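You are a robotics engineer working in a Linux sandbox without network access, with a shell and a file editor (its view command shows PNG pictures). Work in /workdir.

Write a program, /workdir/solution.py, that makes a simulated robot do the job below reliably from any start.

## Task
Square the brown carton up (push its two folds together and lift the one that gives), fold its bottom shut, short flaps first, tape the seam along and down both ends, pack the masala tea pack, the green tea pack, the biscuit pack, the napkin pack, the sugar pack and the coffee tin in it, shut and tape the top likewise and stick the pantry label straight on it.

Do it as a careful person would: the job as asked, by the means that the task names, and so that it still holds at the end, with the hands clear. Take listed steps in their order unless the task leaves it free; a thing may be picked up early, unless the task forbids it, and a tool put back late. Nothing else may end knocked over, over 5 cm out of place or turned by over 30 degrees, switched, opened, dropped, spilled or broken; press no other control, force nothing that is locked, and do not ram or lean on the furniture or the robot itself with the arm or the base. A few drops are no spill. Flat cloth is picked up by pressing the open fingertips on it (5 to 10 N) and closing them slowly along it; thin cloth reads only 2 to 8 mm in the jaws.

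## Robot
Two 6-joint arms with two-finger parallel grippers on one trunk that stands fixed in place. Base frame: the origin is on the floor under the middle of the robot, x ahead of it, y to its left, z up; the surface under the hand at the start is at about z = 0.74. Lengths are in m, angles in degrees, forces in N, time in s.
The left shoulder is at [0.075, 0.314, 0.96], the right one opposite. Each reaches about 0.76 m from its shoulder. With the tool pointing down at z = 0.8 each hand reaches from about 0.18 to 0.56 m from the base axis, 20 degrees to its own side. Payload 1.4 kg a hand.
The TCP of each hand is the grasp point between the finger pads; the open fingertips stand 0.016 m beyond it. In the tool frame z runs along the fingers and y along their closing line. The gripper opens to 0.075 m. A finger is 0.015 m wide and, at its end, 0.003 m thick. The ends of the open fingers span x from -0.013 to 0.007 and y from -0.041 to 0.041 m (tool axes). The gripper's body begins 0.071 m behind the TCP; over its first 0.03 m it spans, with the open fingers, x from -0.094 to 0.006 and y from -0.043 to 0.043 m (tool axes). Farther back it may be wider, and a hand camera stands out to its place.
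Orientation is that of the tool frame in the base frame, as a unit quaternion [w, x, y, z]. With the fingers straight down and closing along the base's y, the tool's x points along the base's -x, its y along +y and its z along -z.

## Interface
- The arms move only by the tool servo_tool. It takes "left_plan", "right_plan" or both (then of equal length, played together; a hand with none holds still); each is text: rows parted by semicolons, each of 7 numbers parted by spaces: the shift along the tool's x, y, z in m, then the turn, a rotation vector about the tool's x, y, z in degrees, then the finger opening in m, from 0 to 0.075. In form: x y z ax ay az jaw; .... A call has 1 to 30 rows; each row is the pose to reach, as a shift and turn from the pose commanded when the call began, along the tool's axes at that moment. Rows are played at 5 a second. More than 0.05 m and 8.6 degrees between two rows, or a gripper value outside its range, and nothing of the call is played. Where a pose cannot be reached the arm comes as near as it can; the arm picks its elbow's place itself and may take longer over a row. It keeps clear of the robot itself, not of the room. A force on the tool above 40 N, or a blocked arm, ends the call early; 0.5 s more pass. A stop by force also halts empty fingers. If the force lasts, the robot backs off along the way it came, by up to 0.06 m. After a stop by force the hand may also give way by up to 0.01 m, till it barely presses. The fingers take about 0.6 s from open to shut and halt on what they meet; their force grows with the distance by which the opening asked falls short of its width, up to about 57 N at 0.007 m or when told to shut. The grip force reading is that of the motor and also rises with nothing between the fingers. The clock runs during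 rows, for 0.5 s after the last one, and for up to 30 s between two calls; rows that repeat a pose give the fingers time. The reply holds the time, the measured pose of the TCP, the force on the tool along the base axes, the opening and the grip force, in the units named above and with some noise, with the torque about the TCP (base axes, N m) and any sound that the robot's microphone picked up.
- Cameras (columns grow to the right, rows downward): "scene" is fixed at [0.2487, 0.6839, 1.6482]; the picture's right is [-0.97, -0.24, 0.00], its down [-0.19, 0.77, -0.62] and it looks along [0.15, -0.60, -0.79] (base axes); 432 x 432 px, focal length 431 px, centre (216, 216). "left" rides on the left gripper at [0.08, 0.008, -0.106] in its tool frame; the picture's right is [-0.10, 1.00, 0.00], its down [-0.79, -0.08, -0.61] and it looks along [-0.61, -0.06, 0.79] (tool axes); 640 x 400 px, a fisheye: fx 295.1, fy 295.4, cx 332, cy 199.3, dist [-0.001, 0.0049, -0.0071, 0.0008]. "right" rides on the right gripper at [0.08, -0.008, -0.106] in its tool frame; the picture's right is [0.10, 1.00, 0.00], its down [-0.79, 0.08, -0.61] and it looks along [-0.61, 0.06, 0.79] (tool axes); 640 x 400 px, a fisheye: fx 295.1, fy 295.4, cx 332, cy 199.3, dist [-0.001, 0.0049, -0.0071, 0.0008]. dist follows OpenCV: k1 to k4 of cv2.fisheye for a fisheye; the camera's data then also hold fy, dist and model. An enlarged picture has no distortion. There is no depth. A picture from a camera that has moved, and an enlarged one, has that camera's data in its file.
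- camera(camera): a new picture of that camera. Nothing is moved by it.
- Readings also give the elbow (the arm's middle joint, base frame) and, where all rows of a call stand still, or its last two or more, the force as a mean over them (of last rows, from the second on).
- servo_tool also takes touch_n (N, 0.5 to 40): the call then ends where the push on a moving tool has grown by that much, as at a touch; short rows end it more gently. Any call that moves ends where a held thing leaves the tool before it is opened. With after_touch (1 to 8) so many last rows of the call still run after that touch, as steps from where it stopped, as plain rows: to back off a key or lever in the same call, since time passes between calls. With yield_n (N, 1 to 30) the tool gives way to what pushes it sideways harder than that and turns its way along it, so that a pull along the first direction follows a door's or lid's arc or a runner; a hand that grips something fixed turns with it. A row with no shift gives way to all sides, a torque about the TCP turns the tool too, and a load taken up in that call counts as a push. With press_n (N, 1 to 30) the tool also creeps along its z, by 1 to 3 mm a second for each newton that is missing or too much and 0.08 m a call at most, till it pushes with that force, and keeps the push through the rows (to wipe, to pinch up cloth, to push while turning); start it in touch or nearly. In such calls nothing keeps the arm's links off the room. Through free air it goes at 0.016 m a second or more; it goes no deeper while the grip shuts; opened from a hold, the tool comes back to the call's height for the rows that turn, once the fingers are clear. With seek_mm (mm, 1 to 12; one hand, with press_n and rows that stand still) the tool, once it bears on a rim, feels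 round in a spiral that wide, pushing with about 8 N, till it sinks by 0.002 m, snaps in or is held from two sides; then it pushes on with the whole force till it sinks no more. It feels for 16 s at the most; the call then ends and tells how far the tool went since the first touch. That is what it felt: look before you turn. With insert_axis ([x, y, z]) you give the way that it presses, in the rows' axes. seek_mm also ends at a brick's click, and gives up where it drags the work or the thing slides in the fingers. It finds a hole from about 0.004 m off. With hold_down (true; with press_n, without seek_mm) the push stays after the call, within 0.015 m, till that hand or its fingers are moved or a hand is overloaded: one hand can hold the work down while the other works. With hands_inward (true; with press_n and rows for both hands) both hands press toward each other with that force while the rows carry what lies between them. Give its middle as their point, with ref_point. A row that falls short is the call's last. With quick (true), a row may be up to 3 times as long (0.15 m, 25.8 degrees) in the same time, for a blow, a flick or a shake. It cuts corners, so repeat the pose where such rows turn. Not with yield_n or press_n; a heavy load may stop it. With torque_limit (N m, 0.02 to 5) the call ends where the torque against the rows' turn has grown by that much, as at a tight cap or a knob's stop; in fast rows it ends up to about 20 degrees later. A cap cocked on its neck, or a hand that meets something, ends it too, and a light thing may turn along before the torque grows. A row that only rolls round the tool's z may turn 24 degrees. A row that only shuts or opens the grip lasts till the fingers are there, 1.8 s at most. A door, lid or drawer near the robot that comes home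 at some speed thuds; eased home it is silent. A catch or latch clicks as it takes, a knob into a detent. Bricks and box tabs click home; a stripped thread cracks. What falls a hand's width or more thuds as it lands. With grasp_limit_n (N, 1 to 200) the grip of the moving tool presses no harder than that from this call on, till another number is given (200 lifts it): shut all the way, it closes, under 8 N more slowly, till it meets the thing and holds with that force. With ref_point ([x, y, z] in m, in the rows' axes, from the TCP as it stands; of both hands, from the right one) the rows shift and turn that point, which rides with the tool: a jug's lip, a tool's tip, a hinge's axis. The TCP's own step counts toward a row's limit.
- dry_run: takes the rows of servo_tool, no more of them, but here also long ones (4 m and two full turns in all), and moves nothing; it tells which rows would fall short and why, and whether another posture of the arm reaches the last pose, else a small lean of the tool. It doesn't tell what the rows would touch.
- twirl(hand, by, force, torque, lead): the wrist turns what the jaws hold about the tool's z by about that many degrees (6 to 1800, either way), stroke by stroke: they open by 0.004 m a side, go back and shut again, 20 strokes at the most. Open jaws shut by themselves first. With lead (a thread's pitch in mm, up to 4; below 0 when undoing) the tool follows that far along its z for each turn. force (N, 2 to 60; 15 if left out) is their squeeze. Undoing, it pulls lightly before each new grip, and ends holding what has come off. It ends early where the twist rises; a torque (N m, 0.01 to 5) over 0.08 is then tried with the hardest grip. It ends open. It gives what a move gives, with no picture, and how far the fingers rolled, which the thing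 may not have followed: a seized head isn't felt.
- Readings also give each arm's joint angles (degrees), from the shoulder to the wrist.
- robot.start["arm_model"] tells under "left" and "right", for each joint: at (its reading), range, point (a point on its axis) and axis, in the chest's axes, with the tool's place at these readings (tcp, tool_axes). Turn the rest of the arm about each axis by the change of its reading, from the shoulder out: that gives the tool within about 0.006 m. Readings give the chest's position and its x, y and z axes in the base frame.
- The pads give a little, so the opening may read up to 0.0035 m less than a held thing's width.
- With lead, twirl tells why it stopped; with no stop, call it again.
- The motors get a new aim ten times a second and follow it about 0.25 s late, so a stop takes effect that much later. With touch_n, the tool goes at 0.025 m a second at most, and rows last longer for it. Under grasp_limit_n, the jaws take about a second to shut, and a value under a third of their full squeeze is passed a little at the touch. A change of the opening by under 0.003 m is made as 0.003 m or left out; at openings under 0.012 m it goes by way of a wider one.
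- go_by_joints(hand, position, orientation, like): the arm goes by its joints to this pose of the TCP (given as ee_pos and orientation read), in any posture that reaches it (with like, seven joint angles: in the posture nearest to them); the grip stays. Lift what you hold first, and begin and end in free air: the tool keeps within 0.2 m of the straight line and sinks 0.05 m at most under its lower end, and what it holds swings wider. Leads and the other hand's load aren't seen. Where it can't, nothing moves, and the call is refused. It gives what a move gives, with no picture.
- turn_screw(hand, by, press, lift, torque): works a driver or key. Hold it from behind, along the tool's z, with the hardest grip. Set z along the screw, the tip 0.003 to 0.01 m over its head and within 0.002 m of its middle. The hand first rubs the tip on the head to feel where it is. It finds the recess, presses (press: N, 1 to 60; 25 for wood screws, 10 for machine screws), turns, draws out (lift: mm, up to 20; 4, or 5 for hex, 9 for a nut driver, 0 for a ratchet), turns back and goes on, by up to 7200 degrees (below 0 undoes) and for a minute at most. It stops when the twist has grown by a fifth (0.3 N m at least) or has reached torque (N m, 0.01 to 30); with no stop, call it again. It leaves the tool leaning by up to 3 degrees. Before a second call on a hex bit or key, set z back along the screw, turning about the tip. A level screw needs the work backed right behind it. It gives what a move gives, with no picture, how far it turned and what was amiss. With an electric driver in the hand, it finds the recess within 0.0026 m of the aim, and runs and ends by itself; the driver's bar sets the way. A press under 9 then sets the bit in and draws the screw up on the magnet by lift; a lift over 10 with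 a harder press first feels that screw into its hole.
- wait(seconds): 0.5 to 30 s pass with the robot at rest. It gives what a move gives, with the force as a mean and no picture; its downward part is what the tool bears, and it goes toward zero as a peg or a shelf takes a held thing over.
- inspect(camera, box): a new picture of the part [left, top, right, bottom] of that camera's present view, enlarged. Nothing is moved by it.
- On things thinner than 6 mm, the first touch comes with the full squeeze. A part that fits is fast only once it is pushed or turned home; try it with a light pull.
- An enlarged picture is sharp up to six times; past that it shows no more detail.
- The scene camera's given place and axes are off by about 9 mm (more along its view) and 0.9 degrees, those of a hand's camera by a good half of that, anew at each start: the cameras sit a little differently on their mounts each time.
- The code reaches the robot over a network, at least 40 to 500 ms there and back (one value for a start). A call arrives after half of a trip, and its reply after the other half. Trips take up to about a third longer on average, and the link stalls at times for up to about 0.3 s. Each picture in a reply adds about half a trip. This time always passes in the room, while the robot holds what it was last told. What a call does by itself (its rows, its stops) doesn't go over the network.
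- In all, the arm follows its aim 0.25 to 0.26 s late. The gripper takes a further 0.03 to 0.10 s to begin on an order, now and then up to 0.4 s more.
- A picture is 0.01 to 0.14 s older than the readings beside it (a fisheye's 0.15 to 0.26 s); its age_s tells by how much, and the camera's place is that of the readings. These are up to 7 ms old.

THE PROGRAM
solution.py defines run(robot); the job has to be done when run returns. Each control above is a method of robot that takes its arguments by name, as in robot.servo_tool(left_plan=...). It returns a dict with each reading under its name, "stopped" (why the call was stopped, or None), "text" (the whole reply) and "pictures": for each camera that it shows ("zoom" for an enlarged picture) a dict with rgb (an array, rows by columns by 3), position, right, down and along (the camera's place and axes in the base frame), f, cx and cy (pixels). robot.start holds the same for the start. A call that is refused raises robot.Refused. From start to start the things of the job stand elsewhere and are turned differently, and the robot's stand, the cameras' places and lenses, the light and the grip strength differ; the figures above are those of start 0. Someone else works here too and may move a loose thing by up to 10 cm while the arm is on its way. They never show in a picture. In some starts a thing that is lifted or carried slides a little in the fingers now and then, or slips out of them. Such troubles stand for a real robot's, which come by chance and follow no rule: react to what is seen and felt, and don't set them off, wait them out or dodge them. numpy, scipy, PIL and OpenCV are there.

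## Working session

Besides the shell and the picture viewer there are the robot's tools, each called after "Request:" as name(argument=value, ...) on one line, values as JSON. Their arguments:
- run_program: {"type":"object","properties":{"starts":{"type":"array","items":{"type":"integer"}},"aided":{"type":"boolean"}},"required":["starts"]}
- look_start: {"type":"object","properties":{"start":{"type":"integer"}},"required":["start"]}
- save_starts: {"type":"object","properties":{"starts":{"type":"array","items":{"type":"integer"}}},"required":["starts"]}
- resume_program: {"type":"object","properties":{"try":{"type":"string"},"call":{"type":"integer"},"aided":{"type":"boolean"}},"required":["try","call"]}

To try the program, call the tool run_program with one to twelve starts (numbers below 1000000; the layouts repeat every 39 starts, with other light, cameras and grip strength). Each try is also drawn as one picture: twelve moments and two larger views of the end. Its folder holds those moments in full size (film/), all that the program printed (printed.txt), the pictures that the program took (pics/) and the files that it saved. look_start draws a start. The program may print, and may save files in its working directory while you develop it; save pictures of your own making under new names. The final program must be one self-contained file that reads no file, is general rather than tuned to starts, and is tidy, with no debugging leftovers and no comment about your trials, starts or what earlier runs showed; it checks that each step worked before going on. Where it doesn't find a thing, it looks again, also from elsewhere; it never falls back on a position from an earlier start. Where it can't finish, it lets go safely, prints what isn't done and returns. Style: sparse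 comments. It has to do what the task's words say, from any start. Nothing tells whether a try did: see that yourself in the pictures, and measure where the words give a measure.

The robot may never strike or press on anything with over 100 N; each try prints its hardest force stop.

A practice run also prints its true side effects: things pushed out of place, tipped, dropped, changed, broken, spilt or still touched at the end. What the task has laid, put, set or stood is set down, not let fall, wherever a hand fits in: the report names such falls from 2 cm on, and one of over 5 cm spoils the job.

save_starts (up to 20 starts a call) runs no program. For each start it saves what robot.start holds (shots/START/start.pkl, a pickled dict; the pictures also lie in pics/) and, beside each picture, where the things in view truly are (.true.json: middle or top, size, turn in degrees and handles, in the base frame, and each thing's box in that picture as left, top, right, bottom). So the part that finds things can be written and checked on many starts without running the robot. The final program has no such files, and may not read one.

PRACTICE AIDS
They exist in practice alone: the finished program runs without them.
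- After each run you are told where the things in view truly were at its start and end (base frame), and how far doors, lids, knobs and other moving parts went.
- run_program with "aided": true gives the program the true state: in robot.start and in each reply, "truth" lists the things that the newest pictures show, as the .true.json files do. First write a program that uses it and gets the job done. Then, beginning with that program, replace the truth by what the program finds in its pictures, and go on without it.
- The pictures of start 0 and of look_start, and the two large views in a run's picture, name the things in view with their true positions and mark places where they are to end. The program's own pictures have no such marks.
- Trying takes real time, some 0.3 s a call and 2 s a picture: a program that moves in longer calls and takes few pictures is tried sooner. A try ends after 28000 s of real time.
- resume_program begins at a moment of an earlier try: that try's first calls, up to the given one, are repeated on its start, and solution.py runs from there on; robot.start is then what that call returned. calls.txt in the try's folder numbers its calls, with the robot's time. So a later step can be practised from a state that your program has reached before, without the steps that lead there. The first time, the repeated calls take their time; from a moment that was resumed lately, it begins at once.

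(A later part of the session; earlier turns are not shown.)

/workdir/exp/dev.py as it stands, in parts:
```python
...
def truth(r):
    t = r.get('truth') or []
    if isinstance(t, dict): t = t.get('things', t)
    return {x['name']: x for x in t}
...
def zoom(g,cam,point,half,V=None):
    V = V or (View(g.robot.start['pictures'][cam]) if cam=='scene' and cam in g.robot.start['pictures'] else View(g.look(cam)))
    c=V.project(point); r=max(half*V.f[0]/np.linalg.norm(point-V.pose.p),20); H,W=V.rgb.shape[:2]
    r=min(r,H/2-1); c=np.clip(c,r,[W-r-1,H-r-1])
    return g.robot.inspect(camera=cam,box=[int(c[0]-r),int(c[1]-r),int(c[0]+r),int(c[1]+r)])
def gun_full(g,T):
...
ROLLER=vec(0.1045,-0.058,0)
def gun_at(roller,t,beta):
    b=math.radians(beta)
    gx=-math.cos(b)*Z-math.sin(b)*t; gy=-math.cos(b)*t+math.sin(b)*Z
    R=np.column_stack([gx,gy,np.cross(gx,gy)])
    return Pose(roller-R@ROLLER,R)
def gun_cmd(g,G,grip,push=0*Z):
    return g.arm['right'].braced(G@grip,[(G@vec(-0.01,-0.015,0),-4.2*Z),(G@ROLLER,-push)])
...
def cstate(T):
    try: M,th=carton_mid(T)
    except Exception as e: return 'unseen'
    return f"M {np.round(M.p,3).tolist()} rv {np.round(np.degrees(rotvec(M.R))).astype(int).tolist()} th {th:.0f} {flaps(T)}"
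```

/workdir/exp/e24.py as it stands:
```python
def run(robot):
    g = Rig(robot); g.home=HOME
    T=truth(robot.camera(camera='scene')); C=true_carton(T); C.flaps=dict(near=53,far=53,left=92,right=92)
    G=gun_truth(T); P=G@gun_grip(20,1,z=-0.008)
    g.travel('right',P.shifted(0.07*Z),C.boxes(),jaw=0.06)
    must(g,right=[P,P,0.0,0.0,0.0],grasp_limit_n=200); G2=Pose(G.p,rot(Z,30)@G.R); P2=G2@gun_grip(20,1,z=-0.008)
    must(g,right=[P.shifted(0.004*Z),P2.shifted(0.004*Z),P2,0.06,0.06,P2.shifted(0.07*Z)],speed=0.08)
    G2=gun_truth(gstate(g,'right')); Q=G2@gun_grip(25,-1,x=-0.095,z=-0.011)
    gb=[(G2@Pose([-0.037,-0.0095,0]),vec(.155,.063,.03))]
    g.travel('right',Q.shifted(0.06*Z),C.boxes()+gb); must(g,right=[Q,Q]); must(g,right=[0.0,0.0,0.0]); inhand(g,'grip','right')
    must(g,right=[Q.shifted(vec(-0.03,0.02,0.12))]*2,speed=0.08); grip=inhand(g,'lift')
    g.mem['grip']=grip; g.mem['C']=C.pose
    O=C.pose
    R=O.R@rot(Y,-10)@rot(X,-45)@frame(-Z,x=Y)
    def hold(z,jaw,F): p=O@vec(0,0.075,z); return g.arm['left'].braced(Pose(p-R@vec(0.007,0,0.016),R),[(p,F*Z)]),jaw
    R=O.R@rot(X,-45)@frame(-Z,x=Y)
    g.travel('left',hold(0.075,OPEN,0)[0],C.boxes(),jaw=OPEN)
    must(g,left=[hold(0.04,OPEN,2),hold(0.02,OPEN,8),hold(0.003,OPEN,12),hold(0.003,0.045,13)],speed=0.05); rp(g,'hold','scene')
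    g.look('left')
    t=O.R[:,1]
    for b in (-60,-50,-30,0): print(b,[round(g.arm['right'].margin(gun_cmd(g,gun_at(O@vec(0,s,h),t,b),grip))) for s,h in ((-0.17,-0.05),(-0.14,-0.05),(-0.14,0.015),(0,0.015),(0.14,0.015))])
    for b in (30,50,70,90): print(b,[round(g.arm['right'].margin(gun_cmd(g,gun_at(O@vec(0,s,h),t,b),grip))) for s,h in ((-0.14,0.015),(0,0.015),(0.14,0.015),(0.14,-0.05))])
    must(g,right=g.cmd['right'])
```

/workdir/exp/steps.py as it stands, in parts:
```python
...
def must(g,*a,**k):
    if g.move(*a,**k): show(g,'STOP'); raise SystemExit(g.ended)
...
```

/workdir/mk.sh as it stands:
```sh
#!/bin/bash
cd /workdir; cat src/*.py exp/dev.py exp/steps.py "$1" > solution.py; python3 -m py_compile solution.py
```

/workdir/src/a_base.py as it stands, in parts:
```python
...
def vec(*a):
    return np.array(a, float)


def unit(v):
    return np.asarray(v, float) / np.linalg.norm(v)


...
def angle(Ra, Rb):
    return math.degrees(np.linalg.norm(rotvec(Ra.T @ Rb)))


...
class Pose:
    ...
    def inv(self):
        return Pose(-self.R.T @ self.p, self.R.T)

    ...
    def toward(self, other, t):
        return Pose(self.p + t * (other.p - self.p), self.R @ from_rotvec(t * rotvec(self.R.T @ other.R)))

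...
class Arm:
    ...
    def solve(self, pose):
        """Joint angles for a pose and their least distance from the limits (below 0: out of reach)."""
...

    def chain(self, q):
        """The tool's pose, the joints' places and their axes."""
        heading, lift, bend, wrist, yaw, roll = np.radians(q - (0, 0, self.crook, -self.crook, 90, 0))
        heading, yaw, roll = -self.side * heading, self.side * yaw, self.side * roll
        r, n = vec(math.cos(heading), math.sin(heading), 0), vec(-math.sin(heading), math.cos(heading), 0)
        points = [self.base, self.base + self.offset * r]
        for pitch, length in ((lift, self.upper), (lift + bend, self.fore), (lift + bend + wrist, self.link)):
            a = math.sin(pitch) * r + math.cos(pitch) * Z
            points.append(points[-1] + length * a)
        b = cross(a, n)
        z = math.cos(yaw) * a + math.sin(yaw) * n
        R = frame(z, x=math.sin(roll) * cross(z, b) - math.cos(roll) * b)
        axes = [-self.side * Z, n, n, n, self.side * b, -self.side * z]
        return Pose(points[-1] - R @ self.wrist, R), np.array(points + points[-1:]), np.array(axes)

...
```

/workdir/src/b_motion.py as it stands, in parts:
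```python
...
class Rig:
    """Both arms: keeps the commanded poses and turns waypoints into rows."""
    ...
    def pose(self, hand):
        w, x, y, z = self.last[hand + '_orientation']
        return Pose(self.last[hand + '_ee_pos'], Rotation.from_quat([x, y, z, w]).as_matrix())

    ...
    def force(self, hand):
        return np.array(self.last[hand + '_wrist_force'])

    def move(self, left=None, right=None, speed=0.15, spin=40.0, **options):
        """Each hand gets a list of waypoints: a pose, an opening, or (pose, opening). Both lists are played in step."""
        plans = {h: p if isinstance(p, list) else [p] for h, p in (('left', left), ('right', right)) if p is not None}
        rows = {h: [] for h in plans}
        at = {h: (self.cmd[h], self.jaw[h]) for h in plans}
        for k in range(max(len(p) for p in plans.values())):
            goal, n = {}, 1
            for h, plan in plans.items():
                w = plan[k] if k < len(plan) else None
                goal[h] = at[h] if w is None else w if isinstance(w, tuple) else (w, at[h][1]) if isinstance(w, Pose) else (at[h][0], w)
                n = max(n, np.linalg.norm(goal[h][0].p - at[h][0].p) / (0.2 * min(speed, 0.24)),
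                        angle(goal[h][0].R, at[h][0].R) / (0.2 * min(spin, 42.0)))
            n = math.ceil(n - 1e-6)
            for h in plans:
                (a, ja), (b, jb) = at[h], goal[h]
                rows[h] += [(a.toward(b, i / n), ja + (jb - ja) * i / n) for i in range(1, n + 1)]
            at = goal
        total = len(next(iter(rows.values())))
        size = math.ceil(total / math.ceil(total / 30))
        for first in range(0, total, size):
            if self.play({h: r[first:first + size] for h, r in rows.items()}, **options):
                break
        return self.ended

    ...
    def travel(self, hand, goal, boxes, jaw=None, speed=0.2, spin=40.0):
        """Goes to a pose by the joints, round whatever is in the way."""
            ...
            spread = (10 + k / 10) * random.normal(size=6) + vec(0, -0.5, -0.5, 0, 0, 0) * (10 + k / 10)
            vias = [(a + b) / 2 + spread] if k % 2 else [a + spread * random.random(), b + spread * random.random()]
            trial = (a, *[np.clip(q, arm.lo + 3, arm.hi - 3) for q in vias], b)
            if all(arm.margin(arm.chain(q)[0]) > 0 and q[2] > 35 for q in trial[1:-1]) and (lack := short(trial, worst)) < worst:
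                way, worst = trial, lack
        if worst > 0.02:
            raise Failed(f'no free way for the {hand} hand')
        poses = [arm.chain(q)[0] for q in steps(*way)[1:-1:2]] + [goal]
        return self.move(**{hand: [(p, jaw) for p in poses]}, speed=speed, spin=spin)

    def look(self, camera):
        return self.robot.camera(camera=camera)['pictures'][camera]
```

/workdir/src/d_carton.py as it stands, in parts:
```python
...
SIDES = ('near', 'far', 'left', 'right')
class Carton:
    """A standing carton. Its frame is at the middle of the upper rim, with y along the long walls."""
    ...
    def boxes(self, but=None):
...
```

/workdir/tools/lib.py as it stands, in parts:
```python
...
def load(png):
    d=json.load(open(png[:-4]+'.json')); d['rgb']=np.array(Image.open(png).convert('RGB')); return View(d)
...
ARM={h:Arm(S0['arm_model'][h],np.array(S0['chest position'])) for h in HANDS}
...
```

View /tmp/m.png

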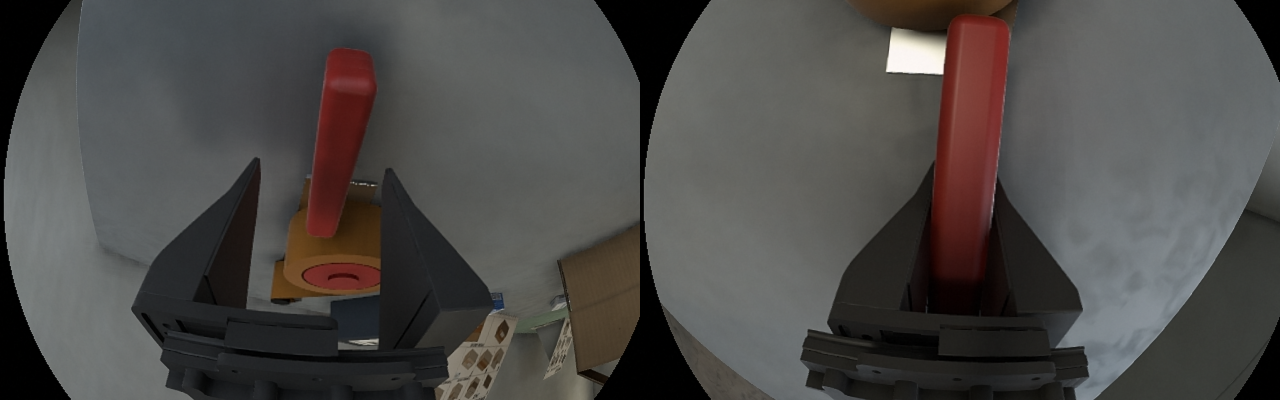

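```bash
cd /workdir; python3 - <<'E'
s=open('src/a_base.py').read()
s=s.replace('''    def chain(self, q):''','''    def nearest(self, pose):
        q, margin = self.solve(pose)
        return pose if margin > 1.5 else self.chain(np.clip(q, self.lo + vec(1.5, 1.5, 22, 1.5, 1.5, 1.5), self.hi - 1.5))[0]

    def chain(self, q):''')
open('src/a_base.py','w').write(s)
s=open('src/b_motion.py').read()
s=s.replace("rows[h] += [(a.toward(b, i / n), ja + (jb - ja) * i / n) for i in range(1, n + 1)]","rows[h] += [(self.arm[h].nearest(a.toward(b, i / n)), ja + (jb - ja) * i / n) for i in range(1, n + 1)]")
s=s.replace('''        return self.move(**{hand: [(p, jaw) for p in poses]}, speed=speed, spin=spin)
''','''        self.move(**{hand: [(p, jaw) for p in poses]}, speed=speed, spin=spin)
        astray = np.linalg.norm(self.pose(hand).p - goal.p) > 0.007 or angle(self.pose(hand).R, goal.R) > 2.5
        if astray and not self.ended and self.load[hand] is None:
            self.cmd[hand] = self.pose(hand)
            self.move(**{hand: goal}, speed=0.08)
        return self.ended
''')
open('src/b_motion.py','w').write(s)
s=open('exp/e24.py').read()
s=s.replace("x=-0.095,z=-0.011","x=-0.083,z=-0.008")
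open('exp/e24.py','w').write(s)
E
python3 - <<'E'
import sys; sys.path.insert(0,'/workdir/tools')
from lib import *
A=ARM['right']; print(A.crook,A.lo,A.hi, math.degrees(math.acos(.985))+A.crook)
E
./mk.sh exp/e24.py
```

```text
13.757420793899044 [-148.  -88.    2.  -88.    2. -118.] [173. 118. 175.  88. 178. 118.] 23.69378786603977
```

Request:
resume_program(try="054_start26", call=141, aided=true)

```text
start 26: the program ran to its end; ended at 344 s after 17 calls; force stops 0; side effects: st carton back bottom is still touched; st carton front bottom is still touched; st gun is still touched; picture: runs/058_start26/film.png
truly, at the start (base frame, m): brown carton middle [0.424, -0.087, 0.742], turned -91.0 degrees; masala tea pack middle [0.293, 0.08, 0.76], turned 8.0 degrees; brown carton inside top [0.38, -0.086, 0.828], turned -91.0 degrees; green tea pack middle [0.352, 0.306, 0.76], turned 34.0 degrees; biscuit pack middle [0.395, 0.134, 0.755], turned -73.0 degrees; napkin pack middle [0.507, 0.179, 0.753], turned -116.0 degrees; sugar pack middle [0.606, -0.123, 0.757], turned -158.0 degrees; coffee tin middle [0.288, 0.172, 0.76], turned 135.0 degrees; pantry label middle [0.734, -0.294, 0.815], turned -113.0 degrees; brown carton right bottom flap middle [0.33, -0.295, 0.745], turned to -0.0 degrees (shut 90.0, open 0.0); brown carton back bottom flap middle [0.327, -0.255, 0.752], turned to 0.0 degrees (shut 90.0, open 0.0); fuse carrier middle [0.293, 0.7, 0.765], turned 180.0 degrees; parts board middle [0.293, 0.7, 0.757], turned -90.0 degrees; brown carton back wall middle [0.421, -0.257, 0.752], turned to 178.0 degrees (shut 90.0, open 0.0); red tape gun middle [0.51, -0.56, 0.769], turned 0.0 degrees; cover plate middle [0.453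, 0.695, 0.753], turned -90.0 degrees
truly, at the end (base frame, m): brown carton middle [0.275, -0.047, 0.876], turned -99.0 degrees; masala tea pack middle [0.256, 0.11, 0.76], turned 14.0 degrees; brown carton inside top [0.361, -0.06, 0.921], turned -99.0 degrees; green tea pack middle [0.352, 0.306, 0.76], turned 34.0 degrees; biscuit pack middle [0.339, 0.148, 0.755], turned -127.0 degrees; napkin pack middle [0.507, 0.179, 0.753], turned -116.0 degrees; sugar pack middle [0.606, -0.123, 0.757], turned -158.0 degrees; coffee tin middle [0.288, 0.172, 0.76], turned 135.0 degrees; pantry label middle [0.734, -0.294, 0.815], turned -113.0 degrees; brown carton left bottom flap middle [0.374, 0.023, 0.92], turned to 93.7 degrees (shut 90.0, open 0.0); brown carton left wall middle [0.381, 0.066, 0.876], turned to 90.4 degrees (shut 90.0, open 0.0); red tape gun middle [0.492, -0.579, 0.855], turned 28.0 degrees; brown carton front bottom flap middle [0.318, -0.053, 0.927], turned to 90.3 degrees (shut 90.0, open 0.0); brown carton back bottom flap middle [0.405, -0.065, 0.927], turned to 90.3 degrees (shut 90.0, open 0.0); brown carton back wall middle [0.447, -0.072, 0.876], turned to 89.6 degrees (shut 90.0, open 0.0); brown carton left top flap middle [0.381, 0.066, 0.786], turned to -0.1 degrees (shut 90.0, open 0.0)
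truly, parts that move: brown carton right bottom flap turns from 90 (shut) to 0 (open) degrees: -0 at the start, -0 to 90.5 on the way, 90.5 at the end; brown carton back bottom flap turns from 90 (shut) to 0 (open) degrees: 0 at the start, 0 to 90.3 on the way, 90.3 at the end; brown carton back wall turns from 90 (shut) to 0 (open) degrees: 178 at the start, 89.5 to 178 on the way, 89.6 at the end; brown carton right wall turns from 90 (shut) to 0 (open) degrees: 90.5 at the start, 90.5 to 90.5 on the way, 90.5 at the end; brown carton right top flap turns from 90 (shut) to 0 (open) degrees: 0.3 at the start, 0.3 to 0.3 on the way, 0.3 at the end; brown carton left wall turns from 90 (shut) to 0 (open) degrees: 90.5 at the start, 90.4 to 90.5 on the way, 90.4 at the end; brown carton left bottom flap turns from 90 (shut) to 0 (open) degrees: 93.7 at the start, 93.7 to 93.7 on the way, 93.7 at the end; brown carton left top flap turns from 90 (shut) to 0 (open) degrees: -0.1 at the start, -0.1 to -0.1 on the way, -0.1 at the end
 gun [0.53, -0.591, 0.769] 28.0 0 [[0.456, -0.651, 0.769]] in tool [[-0.054, -0.002, 0.078], [0.034, -0.017, 0.046]]
grip tcp in gun [-0.08, -0.022, -0.006] alpha 26.6 skew -0.1 roller [0.681, -0.57, 0.768] gripF 53.1
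lift tcp in gun [-0.079, -0.02, -0.003] alpha 26.8 skew 0.6 roller [0.639, -0.557, 0.84] gripF 53.2
hold l F[-1, 0, 11] r F[1, -1, -5] M [0.361, -0.059, 0.875] rv [7, 90, -7] th 90 bb=90 fb=90 lb=94 rb=90 
-60 [16, 11, 21, 10, 19]
-50 [20, 16, 29, 22, 31]
-30 [29, 27, 42, 44, 45]
0 [43, 45, 50, 34, 21]
30 [21, -12, -154, -110]
50 [2, -79, -270, -236]
70 [-35, -145, -356, -339]
90 [-84, -178, -398, -401]
```

```bash
cd /workdir; tail -2 runs/058_start26/calls.txt; cat >> exp/steps.py <<'E'
def gun_shape(grip):
    B=np.array([(0,0,0,0.058),(0.06,-0.04,0,0.035),(0.1045,-0.058,0.015,0.016),(0.1045,-0.058,-0.015,0.016),(-0.12,-0.027,0,0.02),(-0.17,-0.027,0,0.02)])
    return np.c_[grip.inv()@B[:,:3],B[:,3]]
def tstate(g,tag,cam=None):
    T=truth(g.robot.camera(camera=cam) if cam else g.last); O=g.mem['C']
    ex={n:{k:v for k,v in t.items() if k not in('name','box')} for n,t in T.items() if 'tape' in n and 'gun' not in n}
    r=np.round(1000*(O.inv()@(gun_full(g,T)@ROLLER))).astype(int).tolist() if 'red tape gun' in T else None
    print(tag,'roller',r,'F',np.round(g.force('right')).astype(int).tolist(),cstate(T),ex or '',[v for k,v in g.last.items() if 'sound' in k or 'heard' in k] or '',(g.ended or '')[:50])
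E
cat > exp/e25.py <<'E'
def run(robot):
    g = Rig(robot); O=g.mem['C']; grip=g.mem['grip']; t=O.R[:,1]; g.load['right']=gun_shape(grip)
    C=Carton(O,0,dict.fromkeys(SIDES,90))
    def at(s,h,b,F=0,n=Z): return gun_cmd(g,gun_at(O@vec(0,s,h),t,b),grip,-F*n)
    W=-0.1405; H=0.015
    g.travel('right',at(W-0.04,-0.05,-55),C.boxes()); tstate(g,'near','scene')
    must(g,right=[at(W,-0.05,-55),at(W,-0.05,-55,4,-t)],speed=0.04); tstate(g,'press'); zoom(g,'scene',O@vec(0,-0.12,0),0.13)
    must(g,right=[at(W,0,-55,4,-t)],speed=0.04); tstate(g,'up')
    must(g,right=[at(W+0.004,0.011,-45,4,unit(Z-t)),at(W+0.014,H,-30,5),at(-0.09,H,-20,6)],speed=0.04); tstate(g,'over'); g.look('left')
    must(g,right=[at(-0.02,H,-20,6)],speed=0.04); tstate(g,'mid'); zoom(g,'scene',O@vec(0,-0.08,0),0.13); g.look('left'); g.look('right')
    print(g.last['text'][-400:])
E
./mk.sh exp/e25.py
```

```text
157 343.3 s camera
158 344.3 s servo_tool
```

```bash
cd /workdir; ls; wc -l src/*.py exp/dev.py exp/steps.py
```

```text
__pycache__
exp
mk.sh
pics
runs
shots
solution.py
src
start0
tools
  196 src/a_base.py
  129 src/b_motion.py
   42 src/c_view.py
   33 src/d_carton.py
  133 src/g_flaps.py
  154 exp/dev.py
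  102 exp/steps.py
  789 total
```

```bash
cd /workdir; cat src/a_base.py src/b_motion.py
```

```text
import math

import cv2
import numpy as np
from scipy.optimize import least_squares
from scipy.spatial.transform import Rotation

TABLE = 0.74
OPEN = 0.075
HANDS = ('left', 'right')
X, Y, Z = np.eye(3)


def vec(*a):
    return np.array(a, float)


def unit(v):
    return np.asarray(v, float) / np.linalg.norm(v)


def cross(a, b):
    return vec(a[1] * b[2] - a[2] * b[1], a[2] * b[0] - a[0] * b[2], a[0] * b[1] - a[1] * b[0])


def sind(a):
    return math.sin(math.radians(a))


def cosd(a):
    return math.cos(math.radians(a))


def rot(axis, degrees):
    return Rotation.from_rotvec(unit(axis) * math.radians(degrees)).as_matrix()


def rotvec(R):
    return Rotation.from_matrix(R).as_rotvec()


def from_rotvec(w):
    return Rotation.from_rotvec(w).as_matrix()


def angle(Ra, Rb):
    return math.degrees(np.linalg.norm(rotvec(Ra.T @ Rb)))


def frame(z, x=None, y=None):
    """Axes with the given z and, as nearly as possible, the given x or y."""
    z = unit(z)
    y = unit(cross(z, x)) if y is None else unit(y - z * (z @ y))
    return np.column_stack([cross(y, z), y, z])


def wrap(a, period=360.0):
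    return (a + period / 2) % period - period / 2


class Pose:
    def __init__(self, p, R=None):
        self.p = np.array(p, float)
        self.R = np.eye(3) if R is None else np.array(R, float)

    def __matmul__(self, other):
        if isinstance(other, Pose):
            return Pose(self.p + self.R @ other.p, self.R @ other.R)
        return np.asarray(other, float) @ self.R.T + self.p

    def inv(self):
        return Pose(-self.R.T @ self.p, self.R.T)

    def shifted(self, d):
        return Pose(self.p + d, self.R)

    def toward(self, other, t):
        return Pose(self.p + t * (other.p - self.p), self.R @ from_rotvec(t * rotvec(self.R.T @ other.R)))

    def __repr__(self):
        return f'{np.round(self.p, 4).tolist()} x{np.round(self.R[:, 0], 2).tolist()} z{np.round(self.R[:, 2], 2).tolist()}'


class Arm:
    """Closed-form inverse kinematics, with the lengths taken from the robot's own arm model."""
    USED = [0, 1, 3, 4, 5, 6]
    STIFFNESS = vec(80, 80, 80, 10, 10, 10)

    def __init__(self, model, chest):
        q = np.array(model['at'], float)[self.USED]
        self.lo, self.hi = np.array(model['range'], float)[self.USED].T
        p = np.array(model['point'], float)[self.USED] + chest
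        a = np.array([unit(model['axis'][i]) for i in self.USED])
        tool = Pose(np.array(model['tcp']) + chest, frame(model['tool_axes'][2], x=model['tool_axes'][0]))
        wrist = p[4] + a[4] * ((p[5] - p[4]) @ a[4])
        self.side = -np.sign(a[0][2])
        self.base = vec(p[0][0], p[0][1], p[1][2])
        self.offset = np.linalg.norm(p[1] - self.base)
        self.upper, self.fore, self.link = (np.linalg.norm(d) for d in (p[2] - p[1], p[3] - p[2], wrist - p[3]))
        self.wrist = tool.inv() @ wrist
        self.crook = q[1] + q[2] - math.degrees(math.acos((p[3] - p[2])[2] / self.fore))

    def solve(self, pose):
        """Joint angles for a pose and their least distance from the limits (below 0: out of reach)."""
        w = pose @ self.wrist - self.base
        heading = math.atan2(w[1], w[0])
        c, s = math.cos(heading), math.sin(heading)
        x, _, z = (pose.R.T @ np.array([[c, -s, 0], [s, c, 0], [0, 0, 1]]))
        pitch = math.atan2(z[0], z[2]) % (2 * math.pi)
        yaw = math.asin(max(-1.0, min(1.0, z[1])))
        b = vec(-math.cos(pitch), 0, math.sin(pitch))
        roll = math.atan2(cross(x, -b) @ z, -x @ b)
        r = math.hypot(w[0], w[1]) - self.offset - self.link * math.sin(pitch)
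        h = w[2] - self.link * math.cos(pitch)
        k = (r * r + h * h - self.upper ** 2 - self.fore ** 2) / (2 * self.upper * self.fore)
        bend = math.acos(max(-1.0, min(1.0, k)))
        lift = math.atan2(r, h) - math.atan2(self.fore * math.sin(bend), self.upper + self.fore * math.cos(bend))
        q = np.degrees([-self.side * heading, lift, bend, pitch - lift - bend, self.side * yaw, self.side * roll])
        q += (0, 0, self.crook, -self.crook, 90, 0)
        return q, min((q - self.lo).min(), (self.hi - q).min(), 150 * (0.985 - k))

    def margin(self, *poses):
        return min(self.solve(p)[1] for p in poses)

    def nearest(self, pose):
        q, margin = self.solve(pose)
        return pose if margin > 1.5 else self.chain(np.clip(q, self.lo + vec(1.5, 1.5, 22, 1.5, 1.5, 1.5), self.hi - 1.5))[0]

    def chain(self, q):
        """The tool's pose, the joints' places and their axes."""
        heading, lift, bend, wrist, yaw, roll = np.radians(q - (0, 0, self.crook, -self.crook, 90, 0))
        heading, yaw, roll = -self.side * heading, self.side * yaw, self.side * roll
        r, n = vec(math.cos(heading), math.sin(heading), 0), vec(-math.sin(heading), math.cos(heading), 0)
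        points = [self.base, self.base + self.offset * r]
        for pitch, length in ((lift, self.upper), (lift + bend, self.fore), (lift + bend + wrist, self.link)):
            a = math.sin(pitch) * r + math.cos(pitch) * Z
            points.append(points[-1] + length * a)
        b = cross(a, n)
        z = math.cos(yaw) * a + math.sin(yaw) * n
        R = frame(z, x=math.sin(roll) * cross(z, b) - math.cos(roll) * b)
        axes = [-self.side * Z, n, n, n, self.side * b, -self.side * z]
        return Pose(points[-1] - R @ self.wrist, R), np.array(points + points[-1:]), np.array(axes)

    def forward(self, q):
        """The tool's pose and the Jacobian (6 x 6, per radian, about the TCP)."""
        pose, points, axes = self.chain(q)
        return pose, np.vstack([np.cross(axes, pose.p - points).T, axes.T])

    def give(self, pose, direction):
        """How far the TCP yields for each newton in this direction."""
        J = self.forward(self.solve(pose)[0])[1][:3]
        return np.linalg.norm(J @ (direction @ J / self.STIFFNESS))

    def balls(self, q, shape):
        """Balls (x, y, z, radius) that cover the hand of this shape and the arm from the elbow on."""
        pose, points, _ = self.chain(q)
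        links = np.vstack([np.linspace(points[2], points[3], 6), np.linspace(points[3], points[4], 3)[1:]])
        return np.vstack([np.c_[pose @ shape[:, :3], shape[:, 3]], np.c_[links, np.full(len(links), 0.042)]])

    def braced(self, pose, loads):
        """The command under which the soft joints rest at this pose with these (point, force) loads on the hand."""
        q = self.solve(pose)[0]
        reached, J = self.forward(q)
        torque = sum(J.T @ np.r_[f, cross(p - pose.p, f)] for p, f in loads)
        bend = torque / self.STIFFNESS
        bend *= min(1.0, 0.08 / (np.linalg.norm(J[:3] @ bend) + 1e-9))
        return self.chain(q - np.degrees(bend))[0] @ reached.inv() @ pose


def finger_points(jaw):
    rows = [(0.016, -0.013, 0.003), (0.004, -0.022, 0.004), (-0.008, -0.033, 0.006), (-0.021, -0.045, 0.009),
            (-0.035, -0.060, 0.014), (-0.053, -0.100, 0.030)]
    return np.array([(x, s * (jaw / 2 + t * w), z) for z, back, t in rows for s in (1, -1)
                     for x, w in ((0.007, 1), ((0.007 + back) / 2, 1), (back, 0.4 if z < 0.01 else 1))])


def hand_shape(jaw):
    """Balls (x, y, z, radius) in the tool frame: fingers, rails, motor and camera."""
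    fingers = finger_points(jaw)
    rails = [(x, y, -0.075, 0.016) for x in (-0.085, -0.06, -0.035, -0.009) for y in (-0.034, 0, 0.034)]
    motor = [(-0.044, 0, z, 0.032) for z in (-0.11, -0.14, -0.17, -0.195)]
    camera = [(0.02, 0, -0.115, 0.012), (0.05, 0, -0.125, 0.012), (0.085, 0, -0.12, 0.022)]
    return np.vstack([np.c_[fingers, np.zeros(len(fingers))], rails, motor, camera])


def gap(balls, boxes):
    """The least distance from balls to boxes, each given as (pose, half sizes)."""
    if not boxes:
        return 1.0
    p, R, half = (np.array(a) for a in zip(*[(pose.p, pose.R, size) for pose, size in boxes]))
    d = np.abs((balls[None, :, :3] - p[:, None]) @ R) - half[:, None]
    return (np.linalg.norm(np.maximum(d, 0), axis=2) + np.minimum(d.max(2), 0) - balls[:, 3]).min()


def gap_between(a, b):
    return (np.linalg.norm(a[:, None, :3] - b[None, :, :3], axis=2) - a[:, 3:] - b[:, 3]).min()


FRAME = [(Pose([0.5, 0, TABLE - 0.1]), vec(0.45, 1, 0.1)), (Pose([0.0, 0, 0.872]), vec(0.158, 0.45, 0.023)),
         (Pose([-0.04, 0, 1.3]), vec(0.03, 0.04, 0.5))] + [(Pose([0.06, y, 0.95]), vec(0.05, 0.05, 0.06)) for y in (0.3, -0.3)]


class Failed(Exception):
    pass


class Rig:
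    """Both arms: keeps the commanded poses and turns waypoints into rows."""

    def __init__(self, robot):
        self.robot = robot
        self.last, self.ended = robot.start, None
        chest = np.array(robot.start['chest position'])
        self.arm = {h: Arm(robot.start['arm_model'][h], chest) for h in HANDS}
        self.cmd = {h: self.pose(h) for h in HANDS}
        self.jaw = {h: min(OPEN, self.width(h)) for h in HANDS}
        self.load = {h: None for h in HANDS}
        self.feel()

    def feel(self):
        self.balls = {h: self.arm[h].balls(self.joints(h), self.shape(h)) for h in HANDS}

    def pose(self, hand):
        w, x, y, z = self.last[hand + '_orientation']
        return Pose(self.last[hand + '_ee_pos'], Rotation.from_quat([x, y, z, w]).as_matrix())

    def joints(self, hand):
        return np.array(self.last[hand + '_joint angles'], float)[Arm.USED]

    def width(self, hand):
        return self.last[hand + '_gripper_width']

    def force(self, hand):
        return np.array(self.last[hand + '_wrist_force'])

    def move(self, left=None, right=None, speed=0.15, spin=40.0, **options):
        """Each hand gets a list of waypoints: a pose, an opening, or (pose, opening). Both lists are played in step."""
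        plans = {h: p if isinstance(p, list) else [p] for h, p in (('left', left), ('right', right)) if p is not None}
        rows = {h: [] for h in plans}
        at = {h: (self.cmd[h], self.jaw[h]) for h in plans}
        for k in range(max(len(p) for p in plans.values())):
            goal, n = {}, 1
            for h, plan in plans.items():
                w = plan[k] if k < len(plan) else None
                goal[h] = at[h] if w is None else w if isinstance(w, tuple) else (w, at[h][1]) if isinstance(w, Pose) else (at[h][0], w)
                n = max(n, np.linalg.norm(goal[h][0].p - at[h][0].p) / (0.2 * min(speed, 0.24)),
                        angle(goal[h][0].R, at[h][0].R) / (0.2 * min(spin, 42.0)))
            n = math.ceil(n - 1e-6)
            for h in plans:
                (a, ja), (b, jb) = at[h], goal[h]
                rows[h] += [(self.arm[h].nearest(a.toward(b, i / n)), ja + (jb - ja) * i / n) for i in range(1, n + 1)]
            at = goal
        total = len(next(iter(rows.values())))
        size = math.ceil(total / math.ceil(total / 30))
        for first in range(0, total, size):
            if self.play({h: r[first:first + size] for h, r in rows.items()}, **options):
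                break
        return self.ended

    def play(self, rows, **options):
        for h, part in rows.items():
            back = self.cmd[h].inv()
            steps = [(back @ pose, jaw) for pose, jaw in part]
            options[h + '_plan'] = '; '.join(
                ' '.join(f'{v:.5f}' for v in (*s.p, *np.degrees(rotvec(s.R)), min(max(jaw, 0), OPEN))) for s, jaw in steps)
        self.last = self.robot.servo_tool(**options)
        self.ended = self.last['stopped'] or next((f'{k}: {v}' for k, v in self.last.items() if 'out of reach' in k), None)
        for h, part in rows.items():
            self.cmd[h], self.jaw[h] = part[-1]
            if self.ended:
                self.cmd[h] = self.pose(h)
        self.feel()
        return self.ended

    def shape(self, hand, jaw=None):
        own = hand_shape(self.jaw[hand] if jaw is None else jaw)
        return own if self.load[hand] is None else np.vstack([own, self.load[hand]])

    def room(self, hand, q, boxes, shape=None):
        """How far the arm at these joint angles stays from the boxes, the robot and the other arm."""
        other = HANDS[hand == 'left']
        balls = self.arm[hand].balls(q, self.shape(hand) if shape is None else shape)
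        return min(gap(balls, boxes + FRAME), gap_between(balls, self.balls[other]) - 0.01)

    def travel(self, hand, goal, boxes, jaw=None, speed=0.2, spin=40.0):
        """Goes to a pose by the joints, round whatever is in the way."""
        arm, jaw = self.arm[hand], self.jaw[hand] if jaw is None else jaw
        shape = self.shape(hand, max(jaw, self.jaw[hand]))
        a, b = (np.clip(arm.solve(p)[0], arm.lo + 1, arm.hi - 1) for p in (self.cmd[hand], goal))
        ends = [self.room(hand, q, boxes, shape) - 0.003 for q in (a, b)]

        def steps(*way):
            return np.vstack([np.linspace(p, q, int(np.abs(q - p).max() / 4) + 2)[1:] for p, q in zip(way, way[1:])])

        def short(way, limit):
            worst = 0.0
            for q in steps(*way)[::-1]:
                wanted = min(0.025, *[end + 0.0006 * np.abs(q - p).max() for end, p in zip(ends, (a, b))])
                worst = max(worst, wanted - self.room(hand, q, boxes, shape))
                if worst > limit:
                    break
            return worst

        way, worst = (a, b), short((a, b), 1.0)
        random = np.random.default_rng(0)
        for k in range(400):
            if worst <= 0:
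                break
            spread = (10 + k / 10) * random.normal(size=6) + vec(0, -0.5, -0.5, 0, 0, 0) * (10 + k / 10)
            vias = [(a + b) / 2 + spread] if k % 2 else [a + spread * random.random(), b + spread * random.random()]
            trial = (a, *[np.clip(q, arm.lo + 3, arm.hi - 3) for q in vias], b)
            if all(arm.margin(arm.chain(q)[0]) > 0 and q[2] > 35 for q in trial[1:-1]) and (lack := short(trial, worst)) < worst:
                way, worst = trial, lack
        if worst > 0.02:
            raise Failed(f'no free way for the {hand} hand')
        poses = [arm.chain(q)[0] for q in steps(*way)[1:-1:2]] + [goal]
        self.move(**{hand: [(p, jaw) for p in poses]}, speed=speed, spin=spin)
        astray = np.linalg.norm(self.pose(hand).p - goal.p) > 0.007 or angle(self.pose(hand).R, goal.R) > 2.5
        if astray and not self.ended and self.load[hand] is None:
            self.cmd[hand] = self.pose(hand)
            self.move(**{hand: goal}, speed=0.08)
        return self.ended

    def look(self, camera):
        return self.robot.camera(camera=camera)['pictures'][camera]
```

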